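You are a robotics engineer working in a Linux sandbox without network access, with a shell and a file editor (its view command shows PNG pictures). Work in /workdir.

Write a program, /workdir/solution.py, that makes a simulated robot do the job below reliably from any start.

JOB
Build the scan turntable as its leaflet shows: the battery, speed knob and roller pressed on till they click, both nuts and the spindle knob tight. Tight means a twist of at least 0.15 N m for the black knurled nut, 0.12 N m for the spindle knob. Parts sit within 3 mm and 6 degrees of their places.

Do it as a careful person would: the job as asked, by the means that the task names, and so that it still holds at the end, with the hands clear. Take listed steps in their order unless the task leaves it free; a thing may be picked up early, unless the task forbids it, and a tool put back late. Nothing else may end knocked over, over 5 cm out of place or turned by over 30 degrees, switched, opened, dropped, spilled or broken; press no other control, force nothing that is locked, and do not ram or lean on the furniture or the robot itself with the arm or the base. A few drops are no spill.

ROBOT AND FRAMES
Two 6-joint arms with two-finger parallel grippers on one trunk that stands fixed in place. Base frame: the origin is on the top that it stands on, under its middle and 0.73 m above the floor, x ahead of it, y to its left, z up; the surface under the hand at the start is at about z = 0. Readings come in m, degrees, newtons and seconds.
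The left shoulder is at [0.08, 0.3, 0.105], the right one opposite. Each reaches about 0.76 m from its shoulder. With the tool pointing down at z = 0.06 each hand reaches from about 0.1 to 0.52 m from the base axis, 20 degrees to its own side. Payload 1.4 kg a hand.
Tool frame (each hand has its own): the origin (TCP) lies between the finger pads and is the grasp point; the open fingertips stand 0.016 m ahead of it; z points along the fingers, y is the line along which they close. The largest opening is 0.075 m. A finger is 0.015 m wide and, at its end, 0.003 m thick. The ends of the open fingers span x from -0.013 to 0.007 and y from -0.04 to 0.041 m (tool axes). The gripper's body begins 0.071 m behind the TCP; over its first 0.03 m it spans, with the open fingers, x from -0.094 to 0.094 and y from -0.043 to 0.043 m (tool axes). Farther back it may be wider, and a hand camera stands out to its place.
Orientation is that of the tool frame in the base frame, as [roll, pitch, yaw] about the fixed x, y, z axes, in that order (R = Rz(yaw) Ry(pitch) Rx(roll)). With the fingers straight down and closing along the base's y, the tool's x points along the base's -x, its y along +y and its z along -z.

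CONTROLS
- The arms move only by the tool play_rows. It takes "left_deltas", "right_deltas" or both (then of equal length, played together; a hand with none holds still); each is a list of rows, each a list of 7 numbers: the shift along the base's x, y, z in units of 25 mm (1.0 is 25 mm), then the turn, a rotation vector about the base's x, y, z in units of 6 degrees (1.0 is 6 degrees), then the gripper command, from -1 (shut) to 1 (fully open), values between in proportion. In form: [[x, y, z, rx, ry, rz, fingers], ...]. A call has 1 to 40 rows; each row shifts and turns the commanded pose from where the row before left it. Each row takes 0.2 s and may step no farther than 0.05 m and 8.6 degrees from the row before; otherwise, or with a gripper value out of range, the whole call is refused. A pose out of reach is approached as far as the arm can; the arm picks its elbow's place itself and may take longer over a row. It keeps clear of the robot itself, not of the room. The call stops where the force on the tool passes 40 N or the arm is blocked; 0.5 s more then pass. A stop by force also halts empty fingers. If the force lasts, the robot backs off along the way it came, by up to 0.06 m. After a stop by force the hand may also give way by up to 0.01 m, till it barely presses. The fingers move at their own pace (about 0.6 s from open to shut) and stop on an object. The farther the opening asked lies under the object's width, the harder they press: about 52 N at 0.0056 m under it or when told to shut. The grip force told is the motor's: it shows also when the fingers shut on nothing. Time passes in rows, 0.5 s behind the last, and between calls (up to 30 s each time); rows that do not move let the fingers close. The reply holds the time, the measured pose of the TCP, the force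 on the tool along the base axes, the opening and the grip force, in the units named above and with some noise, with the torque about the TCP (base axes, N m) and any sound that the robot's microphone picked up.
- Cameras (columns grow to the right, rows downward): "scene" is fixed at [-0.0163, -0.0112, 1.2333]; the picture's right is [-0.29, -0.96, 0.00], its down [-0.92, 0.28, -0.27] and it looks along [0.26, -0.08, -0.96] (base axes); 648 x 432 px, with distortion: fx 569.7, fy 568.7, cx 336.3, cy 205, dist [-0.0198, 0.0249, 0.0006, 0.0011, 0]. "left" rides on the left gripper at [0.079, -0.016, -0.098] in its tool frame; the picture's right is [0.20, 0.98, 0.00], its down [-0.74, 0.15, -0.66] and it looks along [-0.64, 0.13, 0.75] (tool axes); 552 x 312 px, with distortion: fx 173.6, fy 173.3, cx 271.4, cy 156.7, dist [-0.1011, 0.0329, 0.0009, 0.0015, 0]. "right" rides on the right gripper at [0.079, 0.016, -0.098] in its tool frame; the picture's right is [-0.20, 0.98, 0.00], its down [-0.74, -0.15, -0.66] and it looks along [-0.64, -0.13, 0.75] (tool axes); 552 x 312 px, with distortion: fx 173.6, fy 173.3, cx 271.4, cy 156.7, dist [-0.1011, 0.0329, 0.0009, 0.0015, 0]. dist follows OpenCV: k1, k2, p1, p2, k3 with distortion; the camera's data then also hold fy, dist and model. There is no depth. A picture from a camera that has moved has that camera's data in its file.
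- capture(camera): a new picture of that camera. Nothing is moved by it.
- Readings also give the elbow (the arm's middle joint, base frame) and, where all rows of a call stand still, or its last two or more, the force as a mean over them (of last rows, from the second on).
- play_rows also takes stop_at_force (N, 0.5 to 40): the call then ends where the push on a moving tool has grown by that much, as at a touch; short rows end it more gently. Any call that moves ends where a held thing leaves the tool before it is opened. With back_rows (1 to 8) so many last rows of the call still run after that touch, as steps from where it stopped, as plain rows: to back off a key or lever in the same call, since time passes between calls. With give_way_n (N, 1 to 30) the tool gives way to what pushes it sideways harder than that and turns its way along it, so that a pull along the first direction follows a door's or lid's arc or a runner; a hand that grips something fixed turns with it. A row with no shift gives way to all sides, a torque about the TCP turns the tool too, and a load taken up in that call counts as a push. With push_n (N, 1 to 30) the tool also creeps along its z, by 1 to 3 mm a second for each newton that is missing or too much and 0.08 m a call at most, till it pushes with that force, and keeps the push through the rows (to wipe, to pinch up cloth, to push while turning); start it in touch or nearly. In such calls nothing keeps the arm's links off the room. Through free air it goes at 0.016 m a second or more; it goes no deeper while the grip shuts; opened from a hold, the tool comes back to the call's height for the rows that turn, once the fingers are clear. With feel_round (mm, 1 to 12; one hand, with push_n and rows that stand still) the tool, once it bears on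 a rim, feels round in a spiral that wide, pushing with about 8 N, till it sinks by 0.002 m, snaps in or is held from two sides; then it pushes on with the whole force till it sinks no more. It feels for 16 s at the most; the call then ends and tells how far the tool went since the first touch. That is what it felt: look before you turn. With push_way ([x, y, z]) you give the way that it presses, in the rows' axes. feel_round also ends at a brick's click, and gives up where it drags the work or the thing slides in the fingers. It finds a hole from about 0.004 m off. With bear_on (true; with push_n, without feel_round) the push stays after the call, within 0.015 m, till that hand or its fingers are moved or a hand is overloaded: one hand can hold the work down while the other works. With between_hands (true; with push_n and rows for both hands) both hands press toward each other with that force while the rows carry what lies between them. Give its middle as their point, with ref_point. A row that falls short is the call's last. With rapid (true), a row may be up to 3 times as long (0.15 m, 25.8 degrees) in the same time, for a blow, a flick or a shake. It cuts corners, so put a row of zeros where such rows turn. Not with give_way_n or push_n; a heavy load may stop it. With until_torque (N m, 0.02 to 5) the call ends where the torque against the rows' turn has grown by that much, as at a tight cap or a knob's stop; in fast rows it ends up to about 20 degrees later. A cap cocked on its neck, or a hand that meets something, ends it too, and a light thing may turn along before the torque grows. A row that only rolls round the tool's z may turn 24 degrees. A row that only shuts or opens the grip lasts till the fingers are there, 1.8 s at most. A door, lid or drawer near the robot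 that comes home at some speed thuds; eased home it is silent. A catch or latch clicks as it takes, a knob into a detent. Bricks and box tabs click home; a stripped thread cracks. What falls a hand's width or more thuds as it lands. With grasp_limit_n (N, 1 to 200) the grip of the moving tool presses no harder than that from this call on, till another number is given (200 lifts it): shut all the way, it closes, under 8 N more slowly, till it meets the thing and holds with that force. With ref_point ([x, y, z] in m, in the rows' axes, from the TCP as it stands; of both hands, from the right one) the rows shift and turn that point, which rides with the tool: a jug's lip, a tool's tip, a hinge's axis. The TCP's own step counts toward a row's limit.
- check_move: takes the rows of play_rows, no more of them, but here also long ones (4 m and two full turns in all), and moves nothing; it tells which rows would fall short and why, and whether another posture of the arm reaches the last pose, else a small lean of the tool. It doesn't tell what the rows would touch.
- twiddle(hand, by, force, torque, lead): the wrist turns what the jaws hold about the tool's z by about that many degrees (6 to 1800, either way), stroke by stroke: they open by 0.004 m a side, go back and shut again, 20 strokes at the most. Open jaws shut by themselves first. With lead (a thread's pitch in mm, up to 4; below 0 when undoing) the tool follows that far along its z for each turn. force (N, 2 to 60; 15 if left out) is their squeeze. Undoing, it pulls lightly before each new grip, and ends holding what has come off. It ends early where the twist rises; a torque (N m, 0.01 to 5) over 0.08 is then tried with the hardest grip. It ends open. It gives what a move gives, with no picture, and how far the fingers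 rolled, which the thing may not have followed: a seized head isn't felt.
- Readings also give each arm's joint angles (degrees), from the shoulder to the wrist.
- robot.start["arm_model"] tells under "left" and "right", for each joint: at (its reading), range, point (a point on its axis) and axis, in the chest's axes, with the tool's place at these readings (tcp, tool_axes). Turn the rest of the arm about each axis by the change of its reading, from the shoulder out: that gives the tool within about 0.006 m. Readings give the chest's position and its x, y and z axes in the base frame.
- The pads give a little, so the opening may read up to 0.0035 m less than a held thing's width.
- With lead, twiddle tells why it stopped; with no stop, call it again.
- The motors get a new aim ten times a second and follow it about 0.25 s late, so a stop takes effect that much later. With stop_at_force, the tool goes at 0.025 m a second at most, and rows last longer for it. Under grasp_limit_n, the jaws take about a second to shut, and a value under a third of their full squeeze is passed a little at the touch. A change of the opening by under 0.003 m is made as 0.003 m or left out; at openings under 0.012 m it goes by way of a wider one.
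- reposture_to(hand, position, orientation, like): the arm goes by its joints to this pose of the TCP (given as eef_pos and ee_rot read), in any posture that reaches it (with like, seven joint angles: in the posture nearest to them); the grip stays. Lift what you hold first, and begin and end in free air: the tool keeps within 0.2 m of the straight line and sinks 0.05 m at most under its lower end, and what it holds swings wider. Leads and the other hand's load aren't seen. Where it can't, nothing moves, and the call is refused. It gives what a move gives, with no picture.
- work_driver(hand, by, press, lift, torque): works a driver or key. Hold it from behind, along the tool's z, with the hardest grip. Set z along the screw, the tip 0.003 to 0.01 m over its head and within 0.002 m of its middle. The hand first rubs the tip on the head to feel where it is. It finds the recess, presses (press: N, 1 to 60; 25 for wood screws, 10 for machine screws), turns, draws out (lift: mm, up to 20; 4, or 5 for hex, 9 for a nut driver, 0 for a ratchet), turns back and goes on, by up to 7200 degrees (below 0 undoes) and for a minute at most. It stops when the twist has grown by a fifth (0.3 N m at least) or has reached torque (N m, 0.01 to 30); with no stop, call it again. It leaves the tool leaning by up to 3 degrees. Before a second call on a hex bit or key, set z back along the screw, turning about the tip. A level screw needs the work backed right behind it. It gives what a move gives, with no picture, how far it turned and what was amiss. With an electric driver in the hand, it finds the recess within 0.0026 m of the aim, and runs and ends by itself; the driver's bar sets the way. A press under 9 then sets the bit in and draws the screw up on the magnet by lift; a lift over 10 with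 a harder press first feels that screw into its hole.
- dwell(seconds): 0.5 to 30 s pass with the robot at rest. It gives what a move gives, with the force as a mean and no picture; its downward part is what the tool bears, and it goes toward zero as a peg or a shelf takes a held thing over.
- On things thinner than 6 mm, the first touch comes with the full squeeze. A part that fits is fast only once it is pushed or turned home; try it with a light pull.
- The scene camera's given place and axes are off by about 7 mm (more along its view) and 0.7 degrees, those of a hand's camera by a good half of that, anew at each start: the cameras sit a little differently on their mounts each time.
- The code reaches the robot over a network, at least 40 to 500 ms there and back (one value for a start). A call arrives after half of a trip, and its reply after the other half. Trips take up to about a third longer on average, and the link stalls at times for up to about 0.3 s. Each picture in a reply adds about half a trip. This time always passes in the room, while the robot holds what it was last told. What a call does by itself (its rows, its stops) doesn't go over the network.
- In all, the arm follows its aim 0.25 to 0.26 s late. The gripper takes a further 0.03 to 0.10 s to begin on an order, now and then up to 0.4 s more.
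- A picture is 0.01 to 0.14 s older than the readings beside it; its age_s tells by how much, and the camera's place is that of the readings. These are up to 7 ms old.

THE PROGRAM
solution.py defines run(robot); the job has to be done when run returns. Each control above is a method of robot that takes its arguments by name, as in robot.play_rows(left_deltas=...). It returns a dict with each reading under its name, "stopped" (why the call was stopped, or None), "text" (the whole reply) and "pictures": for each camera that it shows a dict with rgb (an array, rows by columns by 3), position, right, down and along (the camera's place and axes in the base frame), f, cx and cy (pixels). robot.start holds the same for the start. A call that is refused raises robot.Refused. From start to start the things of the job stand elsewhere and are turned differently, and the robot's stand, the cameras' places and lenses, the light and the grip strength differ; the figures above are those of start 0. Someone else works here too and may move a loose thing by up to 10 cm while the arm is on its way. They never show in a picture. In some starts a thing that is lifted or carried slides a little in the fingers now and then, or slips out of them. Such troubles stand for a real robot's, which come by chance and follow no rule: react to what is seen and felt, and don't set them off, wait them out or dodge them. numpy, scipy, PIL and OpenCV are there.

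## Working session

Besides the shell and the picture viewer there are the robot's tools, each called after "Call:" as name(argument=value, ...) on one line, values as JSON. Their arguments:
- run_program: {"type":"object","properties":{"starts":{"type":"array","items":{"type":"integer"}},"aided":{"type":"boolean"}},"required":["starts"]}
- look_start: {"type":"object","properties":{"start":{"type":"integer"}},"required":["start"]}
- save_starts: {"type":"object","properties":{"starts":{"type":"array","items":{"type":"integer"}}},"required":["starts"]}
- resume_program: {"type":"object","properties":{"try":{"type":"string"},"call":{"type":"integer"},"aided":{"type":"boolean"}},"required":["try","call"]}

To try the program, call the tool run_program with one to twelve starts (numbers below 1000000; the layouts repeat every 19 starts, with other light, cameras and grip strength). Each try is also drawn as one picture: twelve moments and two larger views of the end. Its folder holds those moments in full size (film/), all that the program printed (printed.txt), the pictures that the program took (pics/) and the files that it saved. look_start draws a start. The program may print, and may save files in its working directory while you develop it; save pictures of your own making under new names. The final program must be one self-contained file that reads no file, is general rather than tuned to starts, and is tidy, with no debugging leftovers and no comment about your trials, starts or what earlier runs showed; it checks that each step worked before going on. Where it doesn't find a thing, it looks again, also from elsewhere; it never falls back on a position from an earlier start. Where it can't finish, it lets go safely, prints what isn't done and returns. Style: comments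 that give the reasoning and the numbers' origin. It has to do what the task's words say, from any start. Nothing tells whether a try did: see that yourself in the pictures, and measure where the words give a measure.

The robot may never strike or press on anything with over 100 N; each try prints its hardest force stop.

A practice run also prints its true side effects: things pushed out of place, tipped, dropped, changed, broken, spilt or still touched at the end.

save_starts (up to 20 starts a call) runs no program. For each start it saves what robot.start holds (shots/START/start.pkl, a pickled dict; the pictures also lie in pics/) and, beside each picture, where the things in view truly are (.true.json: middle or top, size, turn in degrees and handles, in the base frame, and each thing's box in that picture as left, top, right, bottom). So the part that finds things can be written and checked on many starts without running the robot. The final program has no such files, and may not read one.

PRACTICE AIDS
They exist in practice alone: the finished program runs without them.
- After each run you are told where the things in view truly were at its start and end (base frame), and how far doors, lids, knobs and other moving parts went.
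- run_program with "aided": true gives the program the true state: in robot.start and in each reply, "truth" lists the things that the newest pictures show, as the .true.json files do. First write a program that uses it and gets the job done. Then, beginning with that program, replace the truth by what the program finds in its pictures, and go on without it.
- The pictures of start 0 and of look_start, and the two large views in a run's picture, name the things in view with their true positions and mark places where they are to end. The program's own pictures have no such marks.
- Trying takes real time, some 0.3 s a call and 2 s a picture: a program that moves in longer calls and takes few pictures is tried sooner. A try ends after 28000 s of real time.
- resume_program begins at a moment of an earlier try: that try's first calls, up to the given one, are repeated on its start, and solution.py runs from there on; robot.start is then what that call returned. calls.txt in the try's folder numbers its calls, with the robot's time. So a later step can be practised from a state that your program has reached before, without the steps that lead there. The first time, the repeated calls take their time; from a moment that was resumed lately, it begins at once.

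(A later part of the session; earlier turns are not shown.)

```bash
cd /workdir/dev; cat src/h_table.py
```

```text
# ---------------------------------------------------------------------------
# What is known of the table.
# ---------------------------------------------------------------------------

MAST = Shape([Cylinder(radius, 0, top, 'dark') for radius, top in ((54, 15), (40, 70), (26, 150))], pitch=9)
LEAFLET = Shape([Box((306, 433), 0, 3, 'white', sign=-1)], pitch=6)
LEANING = pose(0 * UP, about(1, -59 * DEG)) @ pose([0.153, 0, 0])  # A leaflet, from the middle of its foot.
SMALL_PARTS = [kind for kind in KINDS if kind.radius < 0.017]  # From above they look much alike.
SURE = 1.0  # A sighting is worth more than this once a hand's camera has made out its edges.


def find_base(scan, shape):
    """The pose of the base (of this shape, with what is fitted to it), if the view shows it.  Only its
    rings and pins tell one end from the other: 0.76 or more of the edges match, against under 0.5."""
    ahead = lambda p: (p[..., 0] > 0.1) & (p[..., 0] < 0.65) & (np.abs(p[..., 1]) < 0.55)
    doubt = spread([4 * MM, 4 * MM, 8 * MM], [0.7 * DEG, 0.7 * DEG, 4 * DEG])
    fits = [search_fit(scan.view, shape, seen.pose @ standing(0, 0, half), doubt) for half in (0, np.pi)
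            for seen in likeliest(scan.search(BASE, standing(0, 0, np.arange(0, 180, 10) * DEG), ahead, 128, 0.25))[:3]]
    best = max(fits, key=lambda fit: fit.match, default=None)
    note('find_base', fits=[(f.match, f.pose) for f in fits])  # DEV
    return levelled(best.pose) if best and best.match > 0.55 else None


def find_leaflets(view, base):
    """The room that the leaflets and their stands take, in strips: ours is behind the base, the neighbour's to its left."""
    strips, guess = [], standing(base[0, 3] + 0.14, base[1, 3])
    for doubt in spread([0.03, 0.05, MM], [0.1 * DEG, DEG, 2 * DEG]), spread([4 * MM, 0.04, MM], [0.1 * DEG, DEG, DEG]):
        fit = max((search_fit(view, LEAFLET, guess @ LEANING, doubt) for _ in range(3)), key=lambda f: f.match)
        # One that is not made out is given more room.
        place, spare = (fit.pose, 6) if fit.match > 0.5 else (guess @ LEANING, 30)
        strips += [carry(place, block((x, x + 10), (-216 - spare, 216 + spare), (-3, spare))) for x in range(-153, 153, 10)]
        guess = place @ inverse(LEANING) @ pose([0, 0.67, 0])
    return [np.vstack([strip, strip * [1, 1, 0]]) for strip in strips]


def find_rack(scan, base):
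    """The wooden rack's outline, as a flat piece; it is 15 mm thick."""
    rows, columns = np.nonzero(ndimage.binary_opening(length((scan.tones - TONES['wood']) * TONE_WEIGHTS) < 0.55, iterations=2))
    points = scan.view.on_plane(np.c_[columns, rows], 15 * MM) if len(rows) else np.zeros((0, 3))
    points = points[(np.abs(points[:, 0] - 0.35) < 0.3) & (np.abs(points[:, 1] - base[1, 3]) < 0.45)]
    if len(points) < 100:
        return []
    points = points[length(points - np.median(points, 0)) < 0.11]
    corners = cv2.boxPoints(cv2.minAreaRect(points[:, :2].astype(np.float32)))
    return [np.array([[*corner, z] for corner in corners for z in (0, 15 * MM)])]


class Table:
    """The base's pose, what is fitted to it (in its frame), the loose things, and what stands fixed."""

    def __init__(self, arms):
        self.arms, self.base = arms, None
        self.fitted, self.loose = [Thing(BASE, np.eye(4))], []
        self.fixtures, self.rack, self.clutter = MAST.pieces, [], []
        self.overview = None  # The scan of the scene camera's last picture.
        self.mistakes = []    # Sightings that a closer look did not bear out.

    @property
    def build(self):
        return Thing(Assembly(self.fitted), self.base)

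    def chart(self, view):
        """Finds the fixtures in a picture of the scene camera.  The wall is where the mat ends."""
        self.fixtures = MAST.pieces + find_leaflets(view, self.base)
        scan = self.scan(view)
        wall = view.on_plane(np.argwhere(ndimage.binary_opening(scan.mat, iterations=4))[::20, ::-1])[:, 0].max()
        self.fixtures.append(block((max(wall, self.base[0, 3] + 0.25) / MM, 900), (-900, 900), (0, 600)))
        self.rack = find_rack(scan, self.base)

    def scan(self, view, with_build=False):
        """A scan in which the robot and the fixtures are left out, and mostly the build and the rack too."""
        robot = [piece for arm in self.arms for piece in arm.pieces(arm is not view.arm)]
        return Scan(view, self.fixtures + robot + ([] if with_build else self.build.pieces + self.rack))

    def terrain(self, arm, extra=(), without=None):
        """All that is in this arm's way, with the other arm as a column where it is parked.  Beyond
        our share of the table the neighbour's things are not told apart."""
        y = 300 if arm.side == 'right' else -300
        others = [block((10, 110), (y - 50, y + 50), (0, 450)), block((150, 700), (self.base[1, 3] / MM + 560, 900), (0, 90))]
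        things = [piece for thing in [self.build] + self.loose if thing is not without for piece in thing.pieces]
        return Terrain(self.fixtures + self.rack + self.clutter + things + others + list(extra))

    def is_ours(self, points):
        return (points[..., 0] > 0.02) & (points[..., 0] < 0.72) & (np.abs(points[..., 1] - self.base[1, 3]) < 0.56)

    def needed(self, kind):
        return sum(step.kind is kind for step in STEPS) - sum(thing.shape is kind for thing in self.fitted)

    def foreign(self, place):
        """A malus for what lies well beyond the yellow line, 0.35 m left of the base, where the neighbour's things are."""
        return 4 * np.clip(place[1, 3] - self.base[1, 3] - 0.38, 0, 0.1)

    def trusts(self, thing):
        """Some of the neighbour's small things pass for ours even from close by, with a worth of up to 1.46."""
        return thing.worth > (1.55 if thing.shape in SMALL_PARTS and self.foreign(thing.pose) else 0.6)

    def parts(self, kind):
        """The loose things that are taken for the parts of this kind, the likeliest first."""
        alike = [thing for thing in self.loose if thing.shape is kind and thing.worth > 0.2]
        return sorted(alike, key=lambda thing: (not self.trusts(thing), -thing.worth))[:self.needed(kind)]

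    def take_in(self, scan, wanted):
        """Where `wanted` holds, forgets the things that are gone and searches by colour for the kinds
        that are not yet accounted for.  Gives the new sightings."""
        self.loose = [thing for thing in self.loose if not (wanted(thing.pose[:3, 3]) and scan.lacks(thing))]
        kinds = [kind for kind in KINDS if self.needed(kind)
                 > sum(part.worth > SURE and self.trusts(part) for part in self.parts(kind))]
        new = []
        for seen in likeliest([seen for kind in kinds for seen in scan.search(kind, kind.upright, wanted)]):
            mistaken = sum(old.shape is seen.shape and overlap(old, seen) for old in self.mistakes)
            seen.worth = max(0.01, seen.quality - 0.3 * mistaken - self.foreign(seen.pose))
            rivals = [thing for thing in self.loose if overlap(thing, seen)]
            if all(thing.worth < seen.worth for thing in rivals) and not overlap(seen, Thing(BASE, self.base)):
                self.loose = [thing for thing in self.loose if thing not in rivals] + [seen]
                new.append(seen)
        return new

    def take_stock(self, view):
        """Brings all that is loose up to date from a picture of the scene camera."""
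        self.overview = self.scan(view)
        self.take_in(self.overview, self.is_ours)
        self.clutter = [piece for piece in self.overview.strangers(self.loose) if self.is_ours(piece.mean(0))]
        note('stock', cam=view.pose, loose=[(t.shape, t.pose, t.worth) for t in self.loose], clutter=[c.mean(0) for c in self.clutter])  # DEV

    def identify(self, whole, scan, thing):
        """Tells by its edges and colours in a hand's picture what a thing is, and just where.  The right kind has
        0.6 to 0.95 of its edges matched.  Those against the build or a leaflet count only if too few others show."""
        others, options = self.around(thing), []
        plain = lambda view: len(view.edge_marks(thing.shape, thing.pose, others)[0]) > 0.5 * len(thing.edges(view.eye))
        if not (view := next(filter(plain, (scan.view, whole)), None)):
            return
        if astray(thing.pose):  # Its colours have been weighed already.
            fit = search_fit(view, thing.shape, thing.pose, thing.doubt + spread(1.5 * MM, 2 * DEG), others)
            note('ident2', kind=thing.shape, match=fit.match, pose=fit.pose, guess=thing.pose, cam=view.pose, tool=view.arm.tool, w=view.arm.opening)  # DEV
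            return self.confirm(thing, thing.shape, fit, fit.match > 0.42)
        for kind in SMALL_PARTS if thing.shape in SMALL_PARTS else [thing.shape]:
            doubt = spread(np.array([5, 5, 0.8]) * MM, np.array([0.3, 0.3, 0.01 if kind.period == 15 else 9]) * DEG)
            guess = levelled(thing.pose)
            # Prints and shadows have edges too, so the place that the colours suggest is tried as well.
            fits = [search_fit(view, kind, guess, doubt, others)]
            fits += [Fit(view, kind, guess, doubt, others, start=seen.pose) for seen in scan.match(kind, guess, 12)]
            for fit in fits:
                colour = max([-0.5] + [seen.quality for seen in scan.match(kind, fit.pose, 2)])
                options.append((fit.match + colour + 0.1 * (kind is thing.shape), kind, fit))
        score, kind, fit = max(options, key=lambda option: option[0])
        note('ident', was=thing.shape, worth=thing.worth, kind=kind, score=score, match=fit.match, pose=fit.pose, guess=thing.pose, cam=view.pose, tool=view.arm.tool, w=view.arm.opening)  # DEV
        self.confirm(thing, kind, fit, min(fit.match, score - 0.15) > 0.58)

    def confirm(self, thing, kind, fit, holds):
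        """Takes a thing to be of this kind and where this fit has it, or else to be a mistake."""
        if holds:
            thing.shape, thing.pose, thing.doubt = kind, fit.pose, fit.doubt
            thing.worth = SURE + fit.match - self.foreign(fit.pose)
            self.loose = [other for other in self.loose if other is thing or not overlap(other, thing)]
            self.clutter = [piece for piece in self.clutter if length(piece.mean(0) - fit.pose[:3, 3]) > kind.radius + 0.02]
        else:
            thing.worth = 0.0
            self.mistakes.append(copy.copy(thing))

    def examine(self, view, centre):
        """Brings the things around a point up to date from a hand's picture: colours propose, edges confirm."""
        scan = self.scan(view)
        wanted = lambda points: (length(points[..., :2] - centre[:2]) < 0.12) & self.is_ours(points)
        for thing in [thing for thing in self.loose if wanted(thing.pose[:3, 3])]:
            self.identify(view, scan, thing)
        for thing in self.take_in(scan, wanted):
            self.identify(view, scan, thing)

    def disbelieve(self, parts):
        """Forgets these sightings, so that the parts are searched for and looked at anew."""
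        self.mistakes += parts
        self.loose = [thing for thing in self.loose if thing not in parts]

    def blind_spots(self):
        """The points of the table at which the overview shows neither the mat nor a known thing, amid most others first."""
        view, terrain = self.overview.view, self.terrain(self.arms[0])
        points = np.array([[x, self.base[1, 3] + y, 0] for x in np.arange(0.06, 0.64, 0.03) for y in np.arange(-0.42, 0.43, 0.03)])
        mat = sample(grown(self.overview.mat, 4).astype(np.uint8), view.project(points))
        points = points[~(view.shows(view.project(points)) & (mat > 0)) & [terrain.is_bare(point, 0.02) for point in points]]
        return sorted(points, key=lambda point: -np.sum(length(points - point) < 0.08))

    def hiding_places(self, kind):
        """Where to look for a part till one is found: at all that has not been made out, and where the
        overview is blind.  Only then will one do that lies near the neighbour's things; else look all over."""
        unsure = [thing for thing in self.parts(kind) + self.loose if thing.worth < SURE]
        near = [thing.pose[:3, 3] for thing in unsure if not self.trusts(thing)] + [piece.mean(0) for piece in self.clutter]
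        near += self.blind_spots() + [piece.mean(0) for piece in self.rack] + [thing.pose[:3, 3] for thing in unsure]
        grid = [np.array([x, self.base[1, 3] + y, 0]) for x in (0.1, 0.26, 0.42, 0.57) for y in np.arange(-0.45, 0.5, 0.15)]
        visited = []
        for places, will_do in (([place for place in near if not self.foreign(pose(place))], self.trusts),
                                (near + grid, lambda part: part.worth > 0.6)):
            for place in places:
                if any(map(will_do, self.parts(kind))):
                    return
                if all(length((place - other)[:2]) > 0.09 for other in visited):
                    visited.append(place)
                    yield place * [1, 1, 0]

    def solids(self, things):
        """The convex pieces of the build, the rack and these things, with their colours."""
        things = [Thing(thing.shape, self.base @ thing.pose) for thing in self.fitted] + things
        return [(piece, solid.colour) for thing in things for piece, solid in zip(thing.pieces, thing.shape.solids)] + [
            (piece, 'wood') for piece in self.rack]

    def leads(self, kind, signs, count):
        """The points on the table or the build about which the scene camera shows most signs of a part, the plainest first."""
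        view, build = self.overview.view, Terrain(self.build.pieces + self.rack)
        outline = cv2.convexHull(np.argwhere(ndimage.binary_opening(self.overview.mat, iterations=4))[:, ::-1].astype(np.int32))
        blur = 0.6 * max(kind.radius, kind.height / 2) * view.focus[0] / length(view.eye - self.base[:3, 3])
        signs = cv2.GaussianBlur(np.maximum(signs, 0) * cv2.fillConvexPoly(0 * signs, outline, 1), (0, 0), blur)
        pixels = np.argwhere((signs == cv2.dilate(signs, np.ones((15, 15)))) & (signs > 0.01))[:, ::-1]
        leads, heights = [], np.arange(0.1, -MM, -0.5 * MM)
        for pixel in sorted(pixels, key=lambda pixel: -signs[pixel[1], pixel[0]]):
            ray = np.linspace(view.on_plane(pixel, heights[0]), view.on_plane(pixel, heights[-1]), len(heights))
            leads.append(ray[np.argmax(build.distance(ray) == 0)])
        return [lead for lead in leads if self.is_ours(lead) and not self.foreign(pose(lead))][:count]

    def bare_spots(self, terrain, kind, near):
        """Spots between the robot and the leaflet where a part can stand well clear of all else, nearest first."""
        spots = [np.array([x, y, 0]) for x in np.arange(0.18, 0.47, 0.035) for y in np.arange(-0.42, 0.3, 0.035)]
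        spots = [spot for spot in spots if spot[1] < self.base[1, 3] + 0.3 and terrain.is_bare(spot, kind.radius + 0.018)
                 and all(length((spot - arm.link.points[0])[:2]) > 0.17 for arm in self.arms)
                 and self.overview.is_bare(Thing(kind, pose(spot)), 0.9)]
        return sorted(spots, key=lambda spot: length(spot - near))

    def around(self, part):
        """The things that may hide some of a part."""
        return [self.build] + [other for other in self.loose if other is not part
                               and length(other.pose[:3, 3] - part.pose[:3, 3]) < other.shape.radius + 0.1]

    def host(self, step):
        return next(thing for thing in self.fitted if thing.shape is (step.host or BASE))

    def place(self, step, turn=0.0):
        """Pose of the step's part in the base's frame, once it is fitted."""
        return levelled(self.host(step).pose @ standing(*step.at, turn), step.seat)

    def sight_base(self, view, step, part):
        """The base's pose as this view shows it, with `part` in front; brings the step's host up to date.
        This pose shares the calibration's errors with all else in the view, so they drop out."""
        build = self.build
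        away = self.base[:3, 3] - view.eye
        fit = Fit(view, build.shape, self.base, spread(1.5 * MM, 0.4 * DEG, arm=away), [part])
        if fit.count < 100:  # So little of it tells nothing.
            return self.base
        if fit.match < 0.6:  # The base may have been pushed.
            doubt = spread(1 * MM, 0.3 * DEG, arm=away) + spread([6 * MM, 6 * MM, 0], [0, 0, 3 * DEG])
            fit = max(fit, search_fit(view, build.shape, self.base, doubt, [part]), key=lambda f: f.match)
        note('base', cam=view.pose, tool=view.arm.tool, w=view.arm.opening, pose=fit.pose, match=fit.match, count=fit.count, fitted=[(t.shape, t.pose) for t in self.fitted], part=(part.shape, part.pose))  # DEV
        if fit.match < (0.35 if length(gap(fit.pose, self.base)[:3]) < 5 * MM else 0.65):
            raise Setback('the base is not where it was')
        self.base = levelled(fit.pose)
        if step.host:
            self.sight_host(view, step, part, fit.pose)
        return fit.pose

    def sight_host(self, view, step, part, base):
        """A host has some play in its seat; the platter turns at a touch, with the pegs that are on it."""
        host = self.host(step)
        riders = [thing for thing in self.fitted if thing.shape in (step.host, step.kind)]
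        rig, guess = Assembly(Thing(t.shape, inverse(host.pose) @ t.pose) for t in riders), base @ host.pose
        others = [part] + [Thing(t.shape, base @ t.pose) for t in self.fitted if t not in riders]
        turns = np.arange(-15, 16, 3) if step.host is PLATTER else np.zeros(1)
        doubt = spread([0.4 * MM, 0.4 * MM, 0.2 * MM], np.array([0.1, 0.1, 1 + turns.std()]) * DEG)
        seen = max((Fit(view, rig, guess, doubt, others, start=start) for start in guess @ standing(0, 0, turns * DEG)),
                   key=lambda fit: fit.match)
        if seen.match > 0.45:
            change = levelled(inverse(base) @ seen.pose, host.pose[2, 3]) @ inverse(host.pose)
            for thing in riders:
                thing.pose = change @ thing.pose
```

```bash
cd /workdir/dev; cat src/f_arm.py
```

```text
# ---------------------------------------------------------------------------
# Driving an arm.
# ---------------------------------------------------------------------------

WIDEST = 0.075
PINCH = np.array([1, 0, 11]) * MM  # The middle of the pads' ends, 5 mm behind the fingertips.
# Friction keeps each joint this far behind its command (measured by reversing small steps).
SLACK = np.radians([0.25, 0.6, 0.5, 0.55, 0.43, 0.38])
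# N m per radian that a joint is held off its command (from the readings while pressing on the base).
STIFFNESS = np.array([80, 80, 80, 10, 10, 10])
# Leaning outward and back, with the fingers 0.22 m up, an arm is out of the other's way, and hides
# little of the table even from a scene camera far to its side.
PARKED = np.radians([-115, 20, 55, 80, 90, 0])
LINK_RADIUS = 0.04
ROW_UNITS = np.repeat([25 * MM, 6 * DEG], 3)
ROW_GRAIN = np.repeat([0.1 * MM, 0.01 * DEG], 3)  # The robot rounds each row so; unheeded, that adds up to centimetres.
# With the elbow bent less than this, the hand strays centimetres from its readings unless the elbow moves slowly.
STRAIGHT = 42 * DEG
OUT_OF_REACH = 'out of reach'


class Arm:
    """Joint angles are those that the motors read.  `motors` turns them into the poses in which the
    robot reads and is commanded, `link` into true poses, as calibration has found them."""

    def __init__(self, robot, side):
        self.robot, self.side = robot, side
        self.link = self.motors = Linkage(robot.start['arm_model'][side], np.array(robot.start['chest position']))
        self.sounds = ''         # All that has been heard since this was last emptied.
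        self.read(robot.start)
        self.mount = self.told_mount = inverse(self.tool) @ View(robot.start['pictures'][side]).told
        self.take_stand()
        self.bias = np.zeros(6)  # What it takes beyond the slack to bring the joints to their goal.
        self.span = WIDEST       # The opening that is asked for.

    def take_stand(self):
        """At first and after each stop, the robot's command is where the arm stands."""
        self.command = self.motors.forward(self.joints)  # The rows only ever shift it.
        self.aim = self.joints   # The same as motor angles.
        self.goal = self.joints  # What the joints should read by now.
        self.lag = np.zeros(6)   # The way in which each joint last moved.

    def read(self, reply):
        value = lambda name: np.array(reply[f'{self.side}_{name}'], float)
        self.joints = np.radians(value('joint angles'))[JOINTS]
        self.sharpen(pose(value('eef_pos'), Rotation.from_euler('xyz', value('ee_rot'), degrees=True).as_matrix()))
        self.force, self.torque, self.opening = value('wrist_force'), value('ft_torque'), float(value('opening'))
        self.sounds += str(reply.get('heard') or '')

    def sharpen(self, told):
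        """The joint angles are rounded more coarsely than the tool's pose."""
        finer = self.motors.inverse(told)
        if np.all(np.abs(finer - self.joints) < 10 * DEG):
            self.joints = finer

    @property
    def tool(self):
        return self.link.forward(self.joints)

    @property
    def sent(self):
        """Where the tool was last sent."""
        return self.link.forward(self.goal)

    @property
    def held_up(self):
        """How far the tool stands above where it was sent: a measure of how hard it presses."""
        return self.tool[2, 3] - self.sent[2, 3]

    @property
    def parked(self):
        return length(self.goal - PARKED) < 5 * DEG

    def pieces(self, with_hand):
        """Convex pieces that cover the arm, with the plate that it stands on."""
        tool, points, _ = self.link.frames(self.joints)
        foot, ball = points[0] * [1, 1, 0], Ball(1.4 * LINK_RADIUS / MM, 0, 'dark').surface(0.02)
        ends = [*points[1:5 if with_hand else 4]]
        links = [np.vstack([a + ball, b + ball]) for a, b in zip(ends, ends[1:])]
        hand = [carry(tool, piece) for piece in hand_pieces(self.opening)]
        return [foot + block((-40, 40), (-104, 104), (0, 4))] + links + hand * with_hand

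    def reaches(self, joints, margin=3 * DEG):
        return self.link.room(joints) > margin

    def bend(self, joints):
        """The elbow's angle, as it reads or as the true pose of the tool needs it, whichever is less."""
        return np.minimum(joints, np.nan_to_num(self.motors.inverse(self.link.forward(joints))))[..., 2]

    def course(self, aims, pace):
        """Motor angles for the rows that lead through these aims, `pace` times as long as they may be.
        A fast move ends softly, or the arm would swing in the next picture."""
        course = [self.aim]
        for aim in aims:
            ends = self.motors.forward(np.linspace(course[-1], aim, 9))
            steps = 8 * gap(ends[1:], ends[:-1])
            count = max(length(steps[:, :3]).max() / 0.046, length(steps[:, 3:]).max() / (8.2 * DEG),
                        np.abs(aim - course[-1]).max() / (9 * DEG)) / pace
            course += list(np.linspace(course[-1], aim, max(1, int(np.ceil(count))) + 1)[1:])
        counts = 1 + np.abs(np.diff(np.minimum(self.bend(np.array(course)), STRAIGHT))) // (1.5 * DEG)
        course[1:] = [aim for a, b, count in zip(course, course[1:], counts) for aim in np.linspace(a, b, int(count) + 1)[1:]]
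        while np.abs(course[-1] - course[-2])[:4].max() > 2 * DEG:
            course.insert(-1, (course[-2] + course[-1]) / 2)
        return np.array(course[1:])

    def rows(self, course, span):
        """A row for each of these motor angles, and the command after them."""
        rows, command = [], self.command
        for tool in self.motors.forward(course):
            step = np.round(gap(tool, command) / ROW_GRAIN) * ROW_GRAIN
            command = nudged(command, step)
            rows.append([*map(float, step / ROW_UNITS), 2 * span / WIDEST - 1])
        return rows, command

    def admits(self, joints, span, margin=10 * MM):
        """Asks the robot whether it would let the hand come down into this posture, and this far to
        each side on the way, or finds that too near its body.  The other arm must be parked."""
        sides = margin * np.array([[1, 0, 0], [0, 1, 0], [-1, 0, 0], [0, -1, 0]])
        stages = [self.lifted(joints, height) for height in (0.12, 0.08, 0.05, 0)]
        near = self.link.inverse(shifted(self.link.forward(np.array(stages))[:, None], sides)).reshape(-1, 6)
        course = np.vstack([np.linspace(self.aim, stages[0], 18)[1:], near[self.reaches(near) & (near[:, 2] > 20 * DEG)]])
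        return 'fall short' not in self.robot.check_move(**{f'{self.side}_deltas': self.rows(course, span)[0]})['text']

    def drive(self, aims, pace, **options):
        """Gives why the robot stopped short of the last of these motor angles, or None."""
        rows, command = self.rows(self.course(aims, pace), self.span)
        for first in range(0, len(rows), 40):
            reply = self.robot.play_rows(**{f'{self.side}_deltas': rows[first:first + 40]}, **options)
            self.read(reply)
            if reply['stopped'] or OUT_OF_REACH in reply['text']:
                self.take_stand()
                return reply['stopped'] or OUT_OF_REACH
        self.command, self.aim = command, aims[-1]
        return None

    def attempt(self, path, pace=0.3, **options):
        """Moves through these joint angles, commanding each joint ahead by its slack.  Gives why
        the robot stopped short, or None."""
        path, aims = np.atleast_2d(path), []
        if not np.all(self.reaches(path, -3 * DEG)):
            raise Setback(f'the {self.side} arm cannot reach there')
        for goal in path:
            self.lag = np.where(np.abs(goal - self.goal) > 0.06 * DEG, np.sign(goal - self.goal), self.lag)
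            self.goal = goal
            aims.append(np.clip(goal + self.bias + SLACK * self.lag, self.motors.low + 0.3 * DEG, self.motors.high - 0.3 * DEG))
        return self.drive(aims, pace, **options)

    def follow(self, path, pace=0.3):
        way = np.vstack([self.goal, path])
        stop = self.attempt(path, pace)
        if stop == OUT_OF_REACH:  # Too near the robot's body, where only the way back is sure to be free.
            self.attempt(way[np.argmin(from_line(self.joints[None], way[:-1], way[1:]))::-1], pace)
        if stop:
            raise Setback(stop)

    def slide(self, *tools, step=8 * MM, pace=0.3):
        """Moves the tool in straight lines through these poses, by at most `step` a row.  At the end
        of the arm's reach, the way is cut short where it would stretch the elbow."""
        way = [self.sent]
        for tool in tools:
            run = gap(tool, way[-1])
            count = 1 + int(max(length(run[:3]), 0.1 * length(run[3:])) / step)
            way += list(nudged(way[-1], np.linspace(0, 1, count + 1)[1:, None] * run))
        path = self.link.inverse(np.array(way[1:]))
        self.follow(np.vstack([path[:-1][path[:-1, 2] > 15 * DEG], path[-1]]), pace)

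    def rise(self, height):
        """Goes straight up from where the tool stands, as far as the arm can."""
        path = self.link.inverse(raised(self.tool, np.linspace(0, height, 2 + int(height / (8 * MM)))))
        path = path[np.logical_and.accumulate(self.reaches(path, 0) & (path[:, 2] > 15 * DEG))]
        stop = len(path) and self.attempt(path)
        if stop and stop != OUT_OF_REACH:
            raise Setback(stop)

    def pressing(self, joints, point, force):
        """The goals with which these postures press straight down on a point that the tool bears on.  A
        goal straight below it would also push sideways, as the wrist is so much softer than the arm."""
        goals = joints - force * self.link.jacobian(joints, point[None])[..., 2, :] / STIFFNESS
        return np.clip(goals, self.link.low + 2 * DEG, self.link.high - 2 * DEG)

    def push(self, point, force):
        self.follow([self.pressing(self.joints, point, force)] * 3, 0.2)

    def softness(self, point):
        """How far below a point that the tool sticks on the command must lie, for each newton."""
        rates = self.link.jacobian(self.joints, point[None])[:3]
        return 1 / np.linalg.inv(rates / STIFFNESS @ rates.T)[2, 2]

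    def relax(self):
        """Takes the pressure off what the tool bears on."""
        self.goal, self.lag = self.joints, np.zeros(6)
        self.follow(self.goal)

    def set_fingers(self, span):
        self.span = float(np.clip(span, 0, WIDEST))
        self.follow(self.goal)

    def learn(self):
        """In free air, takes what the joints lack of their goal into the bias.  Each move scatters by
        0.2 degrees in every joint, so misses of that size count only half; friction explains 1.6 at most."""
        miss = self.goal - self.joints
        self.bias = np.clip(self.bias + miss - 0.5 * np.clip(miss, -0.4 * DEG, 0.4 * DEG), -1.6 * DEG, 1.6 * DEG)

    def dip(self, tool, drop):
        """Lowers the tool into a pose from `drop` above it.  Friction makes small corrections jump; but after
        a little swing to the side every joint comes the same way each time, so that the miss repeats."""
        over = raised(tool, max(drop, self.sent[2, 3] - tool[2, 3]))
        side = 2 * MM * self.link.frames(self.joints)[2][1]
        self.slide(raised(self.sent, over[2, 3] - self.sent[2, 3]), shifted(over, side), over, tool, step=6 * MM)

    def land(self, tool, drift):
        """Dips the open fingers till they are in this pose, allowing for the `drift` so far.  Gives the new drift."""
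        for _ in range(4):
            self.dip(shifted(tool, -drift), 10 * MM)
            miss = (self.tool - tool)[:3] @ np.r_[PINCH, 1]
            drift = np.clip(drift + 0.7 * miss, -10 * MM, 10 * MM)
            note('land', miss=miss, drift=drift, bend=self.bend(self.joints))  # DEV
            if length(miss[:2]) < 1.5 * MM and abs(miss[2]) < 2 * MM:
                break
        return drift

    def look(self):
        """A picture from the hand, with the fingers masked."""
        for _ in range(3):  # A picture is older than its readings, so the arm must have come to rest.
            before, view = self.tool, View(self.robot.capture(camera=self.side)['pictures'][self.side])
            self.sharpen(view.told @ inverse(self.told_mount))
            if length(gap(self.tool, before)[:3]) < 2 * MM:
                break
        view.arm, view.joints, view.pose = self, self.joints, self.tool @ self.mount
        for piece in hand_pieces(self.opening):
            view.blank(carry(self.tool, piece), 3)
        return view

    def clearances(self, terrain, joints, opening, load=np.zeros((0, 3))):
        """For each of a stack of postures, the room around each of the balls that fill the hand
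        (its tips first) and the arm's links, and around the points of a load."""
        tool, points, _ = self.link.frames(joints)
        hand = np.vstack([finger_balls(opening), body_balls(self.mount[:3, 3]), np.c_[load, np.zeros(len(load))]])
        middles = carry(tool, hand[:, :3])
        # The robot halts a hand 30 to 70 mm from the middle of its own upper arm, so room there counts half.
        own = (np.minimum(from_line(middles, points[..., 1, :], points[..., 2, :]),
                          from_line(middles, points[..., 1, :], points[..., 0, :] * [1, 1, 0])) - hand[:, 3] - 0.025) / 2
        shares = [(1, 0.7)] + [(2, share) for share in np.linspace(0, 1, 6)] + [(3, 1)]
        links = np.stack([points[..., i, :] * (1 - s) + points[..., i + 1, :] * s for i, s in shares], -2)
        return np.concatenate([np.minimum(terrain.distance(middles) - hand[:, 3], own),
                               terrain.distance(links) - LINK_RADIUS], -1)

    def lifted(self, joints, height, radius=0.0):
        """The posture with the TCP above at this height, and at least this far from the shoulder's axis.  Where
        the arm is too short for that the tool leans outward; where the wrist would bend too far it moves outward."""
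        tool = self.link.forward(joints)
        away = (tool[:3, 3] - self.link.points[0]) * [1, 1, 0]
        if tool[2, 3] >= height and length(away) >= radius:
            return joints
        leans, shifts = (axis.reshape(-1, 1) for axis in np.meshgrid(np.arange(0, 76, 3) * DEG, np.arange(0, 0.1, 0.015)))
        tops = [*tool[:2, 3], max(height, tool[2, 3])] + (shifts + max(0.0, radius - length(away))) * unit(away)
        options = self.link.inverse(pose(tops, turn(-leans * self.link.frames(joints)[2][1]) @ tool[:3, :3]))
        options = options[np.argsort((leans / (12 * DEG) + shifts / 0.015)[:, 0])]
        options = options[self.reaches(options, 2 * DEG)]
        options = options[self.bend(options) > STRAIGHT - 4 * DEG] if len(options) else options
        return options[0] if len(options) else joints

    def route(self, terrain, goal, load=np.zeros((0, 3)), floor=0.0, margin=0.018):
        """Joint angles of a clear way to a goal: up to `floor` at least, out from the shoulder, across and down, as
        low as will do.  Near its ends a way may be as tight as they are.  Gives the way and how much room it lacks."""
        best, heights = None, np.r_[floor, np.arange(max(floor, 0.03) + 0.02, 0.28, 0.03)]
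        # A hand that swings within 14 cm of the shoulder's axis may meet the arm; a retry gets another radius.
        for height, radius in itertools.product(heights, (RANDOM.uniform(0.15, 0.19), 0.0)):
            sides = []
            for end in self.goal, goal:
                low = self.link.forward(end)[2, 3]
                side = [end] + [self.lifted(end, z) for z in np.arange(height, low + 0.005, -0.03)[::-1]]
                sides.append(side + [self.lifted(side[-1], 0, radius)])
            way = np.array(sides[0] + sides[1][::-1])
            fine = np.vstack([np.linspace(a, b, 2 + int(np.abs(b - a).max() / (1.5 * DEG))) for a, b in zip(way, way[1:])])
            clear = self.clearances(terrain, fine, self.span or self.opening, load)
            points = self.link.forward(fine)[:, :3, 3]
            needed = np.min([clear[i] - 2 * MM + 0.2 * length(points - points[i])[:, None] for i in (0, -1)], 0)
            lack = (np.minimum(needed, margin) - clear).max()
            if best is None or lack < best[1] - MM:
                best = way[1:], lack
            if lack <= 2 * MM:
                break
        return best

    def vantages(self, terrain, target, distances, margin, slants=(20,)):
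        """Clear postures in which the camera sees a point from these distances, `slants` degrees off
        the tool's z (at 39 the fingers are in the way).  Gives them and the cameras' poses."""
        grid = np.meshgrid(np.arange(0, 360, 15), np.arange(-20, 61, 10), (-20, 0, 20), slants, distances)
        yaw, tilt, bank, slant, distance = (axis.ravel() for axis in grid)
        rotation = about(2, yaw * DEG) @ about(1, -tilt * DEG) @ about(0, bank * DEG) @ TOOL_DOWN
        sight = distance[:, None] * np.c_[-np.sin(slant * DEG), 0 * slant, np.cos(slant * DEG)] + self.mount[:3, 3]
        joints = self.link.inverse(pose(target - (rotation @ sight[..., None])[..., 0], rotation))
        joints = joints[self.reaches(joints, 6 * DEG)]
        if len(joints):
            joints = joints[(self.clearances(terrain, joints, WIDEST).min(1) > margin) & (self.bend(joints) > STRAIGHT + 5 * DEG)]
        return joints, self.link.forward(joints) @ self.mount if len(joints) else np.zeros((0, 4, 4))
```

```bash
cd /workdir/dev; python t100.py 046_start301 200 1400 2>&1 | cut -c1-220 | head -120
```

```text
201 held 0.92 0.92 [0.1, -0.0, 0.2] [0.1, -0.0, 0.2] w 18.7
201 base 0.78 1165 [441.1, -147.0, 1.5]
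202 peck [0.0, 0.0] [-0.7, -1.0, 50.5] h 50.6 up 0.5 F [1.2 1.9 1.5]
203 peck [-0.0, 0.1] [-1.7, 0.7, 33.8] h 33.9 up 3.1 F [-0.7  1.6  3.8]
204 sink [-2.3, 0.8, 32.6] h 32.6 up 14.9 F [-1.8  3.2  9. ] 
205 press [-1.0, 4.0, 29.4] h 29.4 up 51.8 F [ 0.1 -0.7 16.9] True
212 MOVE roller right 1.99 [387.8, 111.1, 0.5] lean 0 toolz [ 0.29  0.29 -0.91] None
214 ident roller -> roller 2.06 0.99 [389.4, 109.8, 0.3]
214 ident nut -> nut 1.87 0.90 [311.8, 114.8, 0.7]
214 ident spindle knob -> spindle knob 1.10 1.00 [416.2, 174.9, 1.7]
214 ident drum -> drum -0.35 0.05 [451.0, 11.5, 0.4]
216 land [1.7, -0.2, 1.0] 61
217 land [1.6, -0.3, 1.0] 61
218 land [0.8, 0.7, 1.2] 61
219 low roller 0.92 [389.0, 109.4, 1.4] [389.4, 109.8, 0.3] 0
222 held 0.77 0.77 [0.2, -0.1, 0.4] [-0.3, -0.6, 0.9] w 14.8
224 base 0.78 1168 [440.9, -146.8, 0.3]
227 held 0.77 0.77 [-0.2, -0.2, 0.1] [-0.3, -0.5, 0.4] w 14.8
227 base 0.79 1050 [440.8, -147.4, -0.1]
228 peck [0.0, 0.0] [0.3, -0.5, 60.1] h 60.1 up 1.6 F [1.6 0.7 0.4]
229 peck [0.0, -0.0] [1.1, -0.1, 50.3] h 50.3 up 9.2 F [0.2 1.2 7.6]
230 rock [1.0, 1.2, 44.6] h 44.5 up 7.3 F [1.8 0.5 3.8] 
231 sink [1.4, 2.6, 43.3] h 43.3 up 14.2 F [ 1.2 -0.9 10.4] 
232 press [-1.0, -0.1, 40.7] h 40.7 up 43.0 F [ 0.9  0.5 16.1] True
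241 ident nut -> nut 1.98 0.98 [309.8, 113.0, -0.4]
241 ident drum -> drum -0.28 0.12 [354.9, 35.6, 0.2]
241 ident drum -> drum 1.91 0.90 [303.7, -2.1, -1.8]
245 ident ball post -> ball post 1.81 0.84 [116.4, -451.9, -0.3]
248 ident drum -> drum 1.91 0.90 [304.7, 0.6, -0.4]
252 ident marker peg -> marker peg 1.74 0.92 [148.5, -235.1, 0.4]
252 ident ball post -> ball post 1.85 0.87 [278.9, -187.9, -1.3]
255 ident marker peg -> marker peg 1.38 0.92 [147.6, -236.6, 0.2]
255 ident ball post -> ball post 1.82 0.88 [278.4, -189.2, -0.4]
255 ident marker peg -> marker peg 1.94 0.91 [326.1, -263.1, 0.1]
264 ident ball post -> ball post 1.80 0.86 [113.5, -450.3, -0.4]
267 ident ball post -> ball post 1.83 0.87 [278.9, -186.7, -0.3]
267 ident marker peg -> marker peg 1.83 0.85 [327.2, -261.0, 0.1]
275 ident ball post -> ball post 1.90 0.91 [115.2, -452.7, -0.3]
280 ident marker peg -> marker peg 1.93 0.91 [148.4, -241.5, 0.9]
284 ident ball post -> ball post 1.83 0.91 [186.4, -460.8, -0.2]
287 ident marker peg -> marker peg 1.93 0.92 [359.5, -511.5, 0.1]
290 ident marker peg -> marker peg 1.88 0.87 [360.6, -510.4, 1.0]
298 ident bridge -> bridge 1.72 0.95 [514.9, 154.1, 1.0]
302 ident nut -> nut 1.86 0.89 [227.4, -418.1, 0.1]
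306 ident bridge -> bridge 1.92 0.90 [515.7, 154.7, -0.2]
310 ident platter -> platter 1.71 0.84 [463.2, -385.4, 0.3]
314 ident motor -> roller 1.06 0.53 [253.5, 359.4, 0.8]
314 ident motor -> motor 1.20 0.59 [237.0, 405.1, -0.2]
314 ident ball post -> ball post 1.39 0.74 [290.0, 323.0, -0.1]
314 ident nut -> nut 1.46 0.72 [306.5, 396.1, -0.2]
317 ident drum -> drum 0.59 0.34 [489.6, 387.4, 0.1]
317 ident spindle knob -> spindle knob 1.01 0.42 [475.1, 312.4, -0.0]
317 ident speed knob -> speed knob 0.70 0.55 [391.3, 350.3, -0.1]
320 ident motor -> roller 1.04 0.67 [242.7, 354.4, 0.2]
320 ident motor -> motor 0.99 0.54 [238.4, 412.8, -0.2]
320 ident roller -> roller 1.14 0.66 [242.6, 354.5, 0.2]
320 ident ball post -> ball post 1.35 0.71 [285.6, 323.0, 0.1]
320 ident nut -> nut 1.27 0.55 [306.6, 399.8, -0.0]
320 ident speed knob -> speed knob 1.43 0.61 [388.4, 328.8, 0.1]
328 ident spindle knob -> spindle knob 1.56 1.00 [223.7, 15.8, -1.3]
328 ident drum -> drum 1.76 0.87 [303.8, -0.7, -1.2]
331 ident nut -> nut 1.99 0.98 [310.4, 115.5, -0.6]
335 ident platter -> platter 1.61 0.78 [463.4, -385.5, -0.1]
335 ident marker peg -> marker peg 1.73 0.72 [326.4, -261.2, -0.2]
339 ident spindle knob -> spindle knob 1.09 1.00 [413.4, 178.2, 0.9]
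339 ident bridge -> bridge 1.92 0.92 [514.7, 154.5, -1.2]
342 ident drum -> drum 0.59 0.20 [481.4, 394.8, 0.4]
342 ident spindle knob -> spindle knob 1.05 0.49 [476.6, 314.2, 0.8]
342 ident speed knob -> speed knob 0.99 0.61 [384.4, 345.2, 0.4]
359 ident drum -> drum 0.44 0.21 [490.9, 374.8, 0.2]
359 ident spindle knob -> spindle knob 0.78 0.24 [479.3, 311.2, 0.8]
363 peer [105.2, -541.3, -0.0]
366 peer [105.2, -541.3, -0.0]
369 peer [105.2, -541.3, -0.0]
369 found idler 0.17 0.15 [134.2, -565.0, -6.6] 3
374 peer [470.2, 18.5, -0.0]
377 peer [470.2, 18.5, -0.0]
381 peer [470.2, 18.5, -0.0]
381 found idler 0.14 0.54 [448.3, -41.4, 18.9] 35
384 MOVE idler right 4.08 [448.3, -41.4, 18.9] lean 35 toolz [-0.83  0.   -0.56] [179.2, 102.2, 10.4]
386 ident2 idler 0.63 [448.9, -46.0, 22.9] [448.3, -41.4, 18.9] 39
388 land [0.5, -1.4, 2.1] 70
389 land [1.1, -0.5, -0.9] 70
390 low idler 0.62 [449.6, -45.6, 17.2] [448.9, -46.0, 22.9] 38
392 SETBACK the fingers did not close on the idler
400 peer [451.6, -41.3, 6.9]
403 peer [451.6, -41.3, 6.9]
406 peer [451.6, -41.3, 6.9]
406 found idler -0.03 0.38 [448.9, -73.4, 38.2] 136
414 ident nut -> nut 1.86 0.98 [310.4, 114.5, 0.1]
414 ident spindle knob -> spindle knob 1.10 1.00 [416.3, 175.9, 0.2]
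414 ident drum -> drum 1.84 0.85 [303.4, 0.2, -0.8]
419 ident marker peg -> marker peg 1.56 0.88 [149.2, -235.3, 0.3]
419 ident ball post -> ball post 1.88 0.92 [279.3, -187.1, -1.2]
423 ident marker peg -> marker peg 1.13 0.91 [149.0, -235.9, 0.3]
423 ident ball post -> ball post 1.90 0.91 [278.5, -188.1, -0.2]
423 ident marker peg -> marker peg 1.88 0.91 [327.2, -262.3, 0.0]
426 ident ball post -> ball post 1.84 0.93 [276.9, -187.8, -0.5]
426 ident drum -> drum 1.87 0.93 [302.5, 0.1, 0.2]
429 ident ball post -> ball post 1.83 0.90 [186.5, -464.0, 0.1]
429 ident ball post -> ball post 1.78 0.82 [110.9, -453.2, -0.4]
439 ident marker peg -> marker peg 1.73 0.86 [149.9, -236.2, 0.2]
448 ident ball post -> ball post 1.73 0.89 [112.9, -450.4, 0.5]
451 ident ball post -> ball post 1.84 0.85 [279.4, -186.7, -1.2]
451 ident marker peg -> marker peg 1.90 0.90 [327.7, -261.1, 0.1]
454 ident ball post -> ball post 1.76 0.89 [186.8, -463.6, 0.7]
457 ident marker peg -> marker peg 1.85 0.83 [362.1, -510.4, 0.1]
460 ident marker peg -> marker peg 1.91 0.92 [359.8, -511.4, 0.4]
467 ident bridge -> bridge 1.87 0.84 [515.4, 157.4, -0.4]
471 ident nut -> nut 1.95 0.97 [228.0, -417.7, -0.5]
475 ident motor -> roller 1.16 0.66 [237.7, 411.6, 0.1]
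475 ident roller -> roller 1.10 0.71 [238.0, 347.4, 0.0]
475 ident nut -> nut 1.40 0.63 [309.9, 394.3, 0.1]
478 ident drum -> drum 0.60 0.21 [487.9, 389.9, 0.4]
478 ident spindle knob -> spindle knob 1.02 0.40 [478.4, 313.5, 0.3]
478 ident speed knob -> speed knob 0.85 0.53 [389.6, 344.4, -0.2]
484 ident spindle knob -> spindle knob 1.95 1.00 [223.6, 16.6, 0.0]
484 ident drum -> drum 1.82 0.86 [303.4, 0.1, -1.1]
488 ident nut -> nut 1.98 0.98 [310.1, 114.8, -0.3]
491 ident roller -> roller 1.20 0.62 [245.0, 354.6, 0.1]
```

```bash
cd /workdir/dev; cat src/c_kit.py; cat sv.py | head -40
```

```text
# ---------------------------------------------------------------------------
# The kit.  Sizes were measured by fitting these shapes to close pictures from all sides.
# ---------------------------------------------------------------------------

def thirds(radius, middle=0.0):
    return [(middle + radius * np.cos(a), radius * np.sin(a)) for a in np.radians([0, 120, 240])]


# Places on the base plate, whose x runs from the battery's end to the turntable's (mm).
FRAME, PINS, MOTOR_RING, AXLE, SPINDLE = (-88.6, 38), (-88.8, -34.5), (-29.6, 0), (1.2, 0), (52, 0)
STUDS = [(-29.6, -43.1), (-29.6, 43.1)]
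POST_RINGS = thirds(48.2, SPINDLE[0])
PLATE = 13.5


def stepped_pin(at, *steps):
    """A pin on the plate, from the radius and the top of each of its steps."""
    lows = [PLATE] + [top for _, top in steps]
    return [Cylinder(radius, low, top, 'metal', at=at) for (radius, top), low in zip(steps, lows)]


BASE = Shape(
    [Box((250, 140), 2.7, PLATE, 'dark', sign=1), Cylinder(17.3, PLATE, 25.2, 'metal', at=MOTOR_RING, sign=-1)]
    + [Cylinder(2.2, PLATE, 21, 'yellow', at=(PINS[0] + x, PINS[1]), sign=-1) for x in (-14, 14)]
    + [Cylinder(13.3, PLATE, 25.1, 'metal', at=at, sign=-1) for at in POST_RINGS]
    + [solid for at in STUDS for solid in stepped_pin(at, (6.4, 58), (2.7, 76.8))]
    + stepped_pin(AXLE, (6.7, 43.4), (3.9, 61.3)) + stepped_pin(SPINDLE, (9.1, 43.6), (5, 87.6), (2.4, 97.2)),
    rings=[(*MOTOR_RING, 14.1, 25.2, 1)] + [(*at, 9.3, 25.1, 1) for at in POST_RINGS],
    frames=[(*FRAME, 61.2, 39.5, 18.7, -1), (*FRAME, 53.4, 31.9, 18.7, 1)], pitch=3)


class Kind(Shape):
    """A kind of part.  It is gripped `level` above its foot, across one of its `widths` (along
    its y and, if there are two, along its x), or anyhow if the grip is `round`.  Turned by
    `period` degrees it is the same.  Some have much the same outline upside down (`flip`), and only a bore,
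    a print or a ball on the `marked` end (-1 for the foot, 1 for the top) tells the difference."""

    def __init__(self, name, solids, level, widths, round=True, period=15, marked=0, **marks):
        super().__init__(solids, **marks)
        self.marked, self.ends = marked, {-1: self.pieces[0][:, 2].min(), 1: self.pieces[0][:, 2].max()}
        self.flip = pose(sum(self.ends.values()) * UP, about(1, np.pi))
        self.name, self.level, self.period = name, level * MM, period
        self.grips = {yaw: widths[0] * MM for yaw in range(0, 360, 15)} if round else {
            yaw + half: width * MM for yaw, width in zip((0, 90), widths) for half in (0, 180) if width}
        # The turns in which it is looked for; a long thing takes finer ones.
        self.upright = standing(0, 0, np.arange(0, period, 15 if self.radius > 0.04 else 30) * DEG)
        # The lines about which it may tip over, and the postures in which it stays; a flat part doesn't stay on edge.
        self.sides = range(0, period, 30 if round else 90)
        lying = [min((self.resting(yaw, lean) for lean in range(84, 97)), key=lambda rest: carry(rest, self.middle[None])[0, 2])
                 for yaw in self.sides]
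        self.rests = [np.eye(4)] + lying * bool(self.height > 0.6 * np.ptp(self.hull[:, :2], axis=0).min())
        # The leans from which it safely falls back on its foot.
        topples = np.arctan2(np.ptp(self.pieces[0][:, :2], axis=0).min(), self.height) / DEG
        self.tips = [lean for lean in range(-30, 31, 15) if abs(lean) <= max(0, topples - 18)]

    def resting(self, yaw, lean):
        """The part on the table, tipped by `lean` about the line along which grips of this yaw close."""
        rotation = about(1, lean * DEG) @ about(2, -yaw * DEG)
        return pose(-(rotation @ self.middle) * [1, 1, 0] - (self.hull @ rotation[2]).min() * UP, rotation)


CONTROLLER = Kind('speed controller', [Box((45.7, 35.6), 0.6, 17.5, 'blue'), Cylinder(5.7, 17.5, 20.4, 'metal'),
                                       Cylinder(2.8, 20.4, 30.3, 'metal')], 12.5, (36, 46), round=False, period=180)
BATTERY = Kind('battery', [Box((51.4, 29.4), 0.8, 19, 'green')], 15.5, (30, 52), round=False, period=180, marked=1,
               patches=[Box((42, 15), 19, 19, 'print')])
MOTOR = Kind('motor', [Cylinder(13.1, 0, 12.1, 'mirror'), Cylinder(13.2, 12.1, 23.3, 'copper'),
                       Cylinder(13.2, 23.3, 26.5, 'metal'), Cylinder(1.9, 26.5, 37.9, 'metal')], 24, (26,))
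SPEED_KNOB = Kind('speed knob', [Cylinder(9.8, 0.5, 14.5, 'white')], 9, (20,), marked=-1)
ROLLER = Kind('roller', [Cylinder(7.9, 0.4, 11.8, 'orange')], 9, (16,), marked=-1)
IDLER = Kind('idler', [Cylinder(22.2, 0.8, 11.8, 'black')], 9, (44,),
             rings=[(0, 0, 17.3, 11.8, -1), (0, 0, 5, 11.8, 1)], patches=[Cylinder(17.3, 11.8, 11.8, 'yellow')])
DRUM = Kind('drum', [Cylinder(28.2, 1, 12.1, 'white'), Cylinder(16.1, 12.1, 22.1, 'white')], 20.5, (32,),
            rings=[(0, 0, 5.6, 22.1, 1)])
POST = Kind('ball post', [Cylinder(8.85, 0.3, 44.1, 'dark'), Ball(5.45, 46.9, 'chrome')], 33, (18,), marked=1)
BRIDGE = Kind('bridge', [Box((25.8, 110.3), 0, 10.1, 'red')], 8.5, (0, 26), round=False, period=180,
              rings=[(0, y, 4.1, 10.1, 1) for _, y in STUDS])
NUT = Kind('nut', [Cylinder(7, 0, 4, 'black'), Cylinder(10.9, 4, 15.8, 'black')], 12, (22,), rings=[(0, 0, 3.1, 15.8, 1)])
BOSSES = thirds(48)
PLATTER = Kind('platter', [Cylinder(64, 0.5, 6, 'grey'), Cylinder(15, 6, 22, 'grey')]
               + [Cylinder(7.8, 6, 15.3, 'grey', at=at) for at in BOSSES], 17.5, (30,), period=120,
               rings=[(0, 0, 5.6, 22, 1)] + [(*at, 4.3, 15.3, 1) for at in BOSSES])
SPINDLE_KNOB = Kind('spindle knob', [Cylinder(16.7, 0.5, 14, 'mirror'), Cylinder(16.5, 14, 15, 'metal')], 9, (33,), marked=-1)
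PEG = Kind('marker peg', [Cylinder(3.8, 0.2, 9, 'blue'), Cylinder(6.25, 9, 31, 'blue'), Ball(7.75, 36.1, 'white')], 27, (15,))


class Step:
    """A part and its place, `at` (mm) on the base or on the part that is its `host`.  Heights are
    of the part's foot above the table: it meets nothing above `top`, is reckoned at `rim` when it
    bears on the pin or the hole's mouth, goes in from up to `play` off, and ends at `seat`.  Some
    go in by only a short `lead` before they have to be pressed or screwed."""

    def __init__(self, kind, at, top, rim, seat, play, finish=None, host=None, lead=0):
        self.kind, self.at, self.finish, self.host = kind, np.array(at) * MM, finish, host
        self.top, self.rim, self.seat, self.play, self.lead = np.array([top, rim, seat, play, lead]) * MM


# The leaflet's steps, in its order.
STEPS = [Step(CONTROLLER, PINS, 22, 21.2, 14, 0.9),
         Step(BATTERY, FRAME, 20.5, 18.6, 14, 1.3, 'click', lead=3),
         Step(MOTOR, MOTOR_RING, 26.5, 25.2, 14, 1.5),
         Step(SPEED_KNOB, (0, 0), 45, 44, 35, 0.9, 'click', CONTROLLER),
         Step(ROLLER, (0, 0), 53.5, 53.0, 44, 0.9, 'click', MOTOR),
         Step(IDLER, AXLE, 61.5, 60.4, 44, 1.1),
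         Step(DRUM, SPINDLE, 97, 87, 44, 1.3),
         *[Step(POST, at, 26.5, 25.1, 14, 1.2) for at in POST_RINGS],
         Step(BRIDGE, MOTOR_RING, 77, 75.8, 58, 1.5),
         *[Step(NUT, at, 77, 76.3, 68, 1.5, 'screw', lead=2.8) for at in STUDS],
         Step(PLATTER, SPINDLE, 97, 87, 66, 1.3),
         Step(SPINDLE_KNOB, SPINDLE, 97, 96.7, 89.5, 1.5, 'screw', lead=2),
         *[Step(PEG, at, 82.5, 81.2, 72, 1.0, host=PLATTER) for at in BOSSES]]
KINDS = list(dict.fromkeys(step.kind for step in STEPS))
"""sv.py RUN call call ... : the pictures of these calls with their fits drawn in -> v/a.png"""
from lib import *
KIND={k.name:k for k in (s.kind for s in STEPS)}; KIND['base']=BASE
def tile(R,c,half=62,sc=3,draw=True):
    v=View(pic_of(R,c)); N=[n for n in R['notes'] if n['call']==c and 'cam' in n and 'pose' in n]; items=[]
    if not N: return cv2.resize(gam(v.rgb.astype(np.uint8))[::-1,::-1],(2*half*sc,half*sc))
    v.pose=N[0]['cam']
    for p in hand_pieces(N[0]['w']): v.blank(carry(N[0]['tool'],p),1)
    for n in N:
        if n['tag']!='base': items.insert(0,(KIND[n['kind']],n['pose']))
        else: items.append((Assembly(Thing(KIND[k],p) for k,p in n['fitted']),n['pose']))
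    im=overlay(v,items,sc,None,flip=False) if draw else cv2.resize(gam(v.rgb.astype(np.uint8)),None,fx=sc,fy=sc,interpolation=cv2.INTER_CUBIC)
    u=(v.project(items[0][1][None,:3,3]+UP*.008)[0]*sc).astype(int); h=half*sc
    im=cv2.copyMakeBorder(im,h,h,h,h,0); return im[max(u[1],0):u[1]+2*h,max(u[0],0):u[0]+2*h][::-1,::-1]
if __name__=='__main__':
    R=rec(sys.argv[1]); C=sys.argv[2:]
    mont([tile(R,abs(int(c)),draw=int(c)>0) for c in C],4,labels=C)
```

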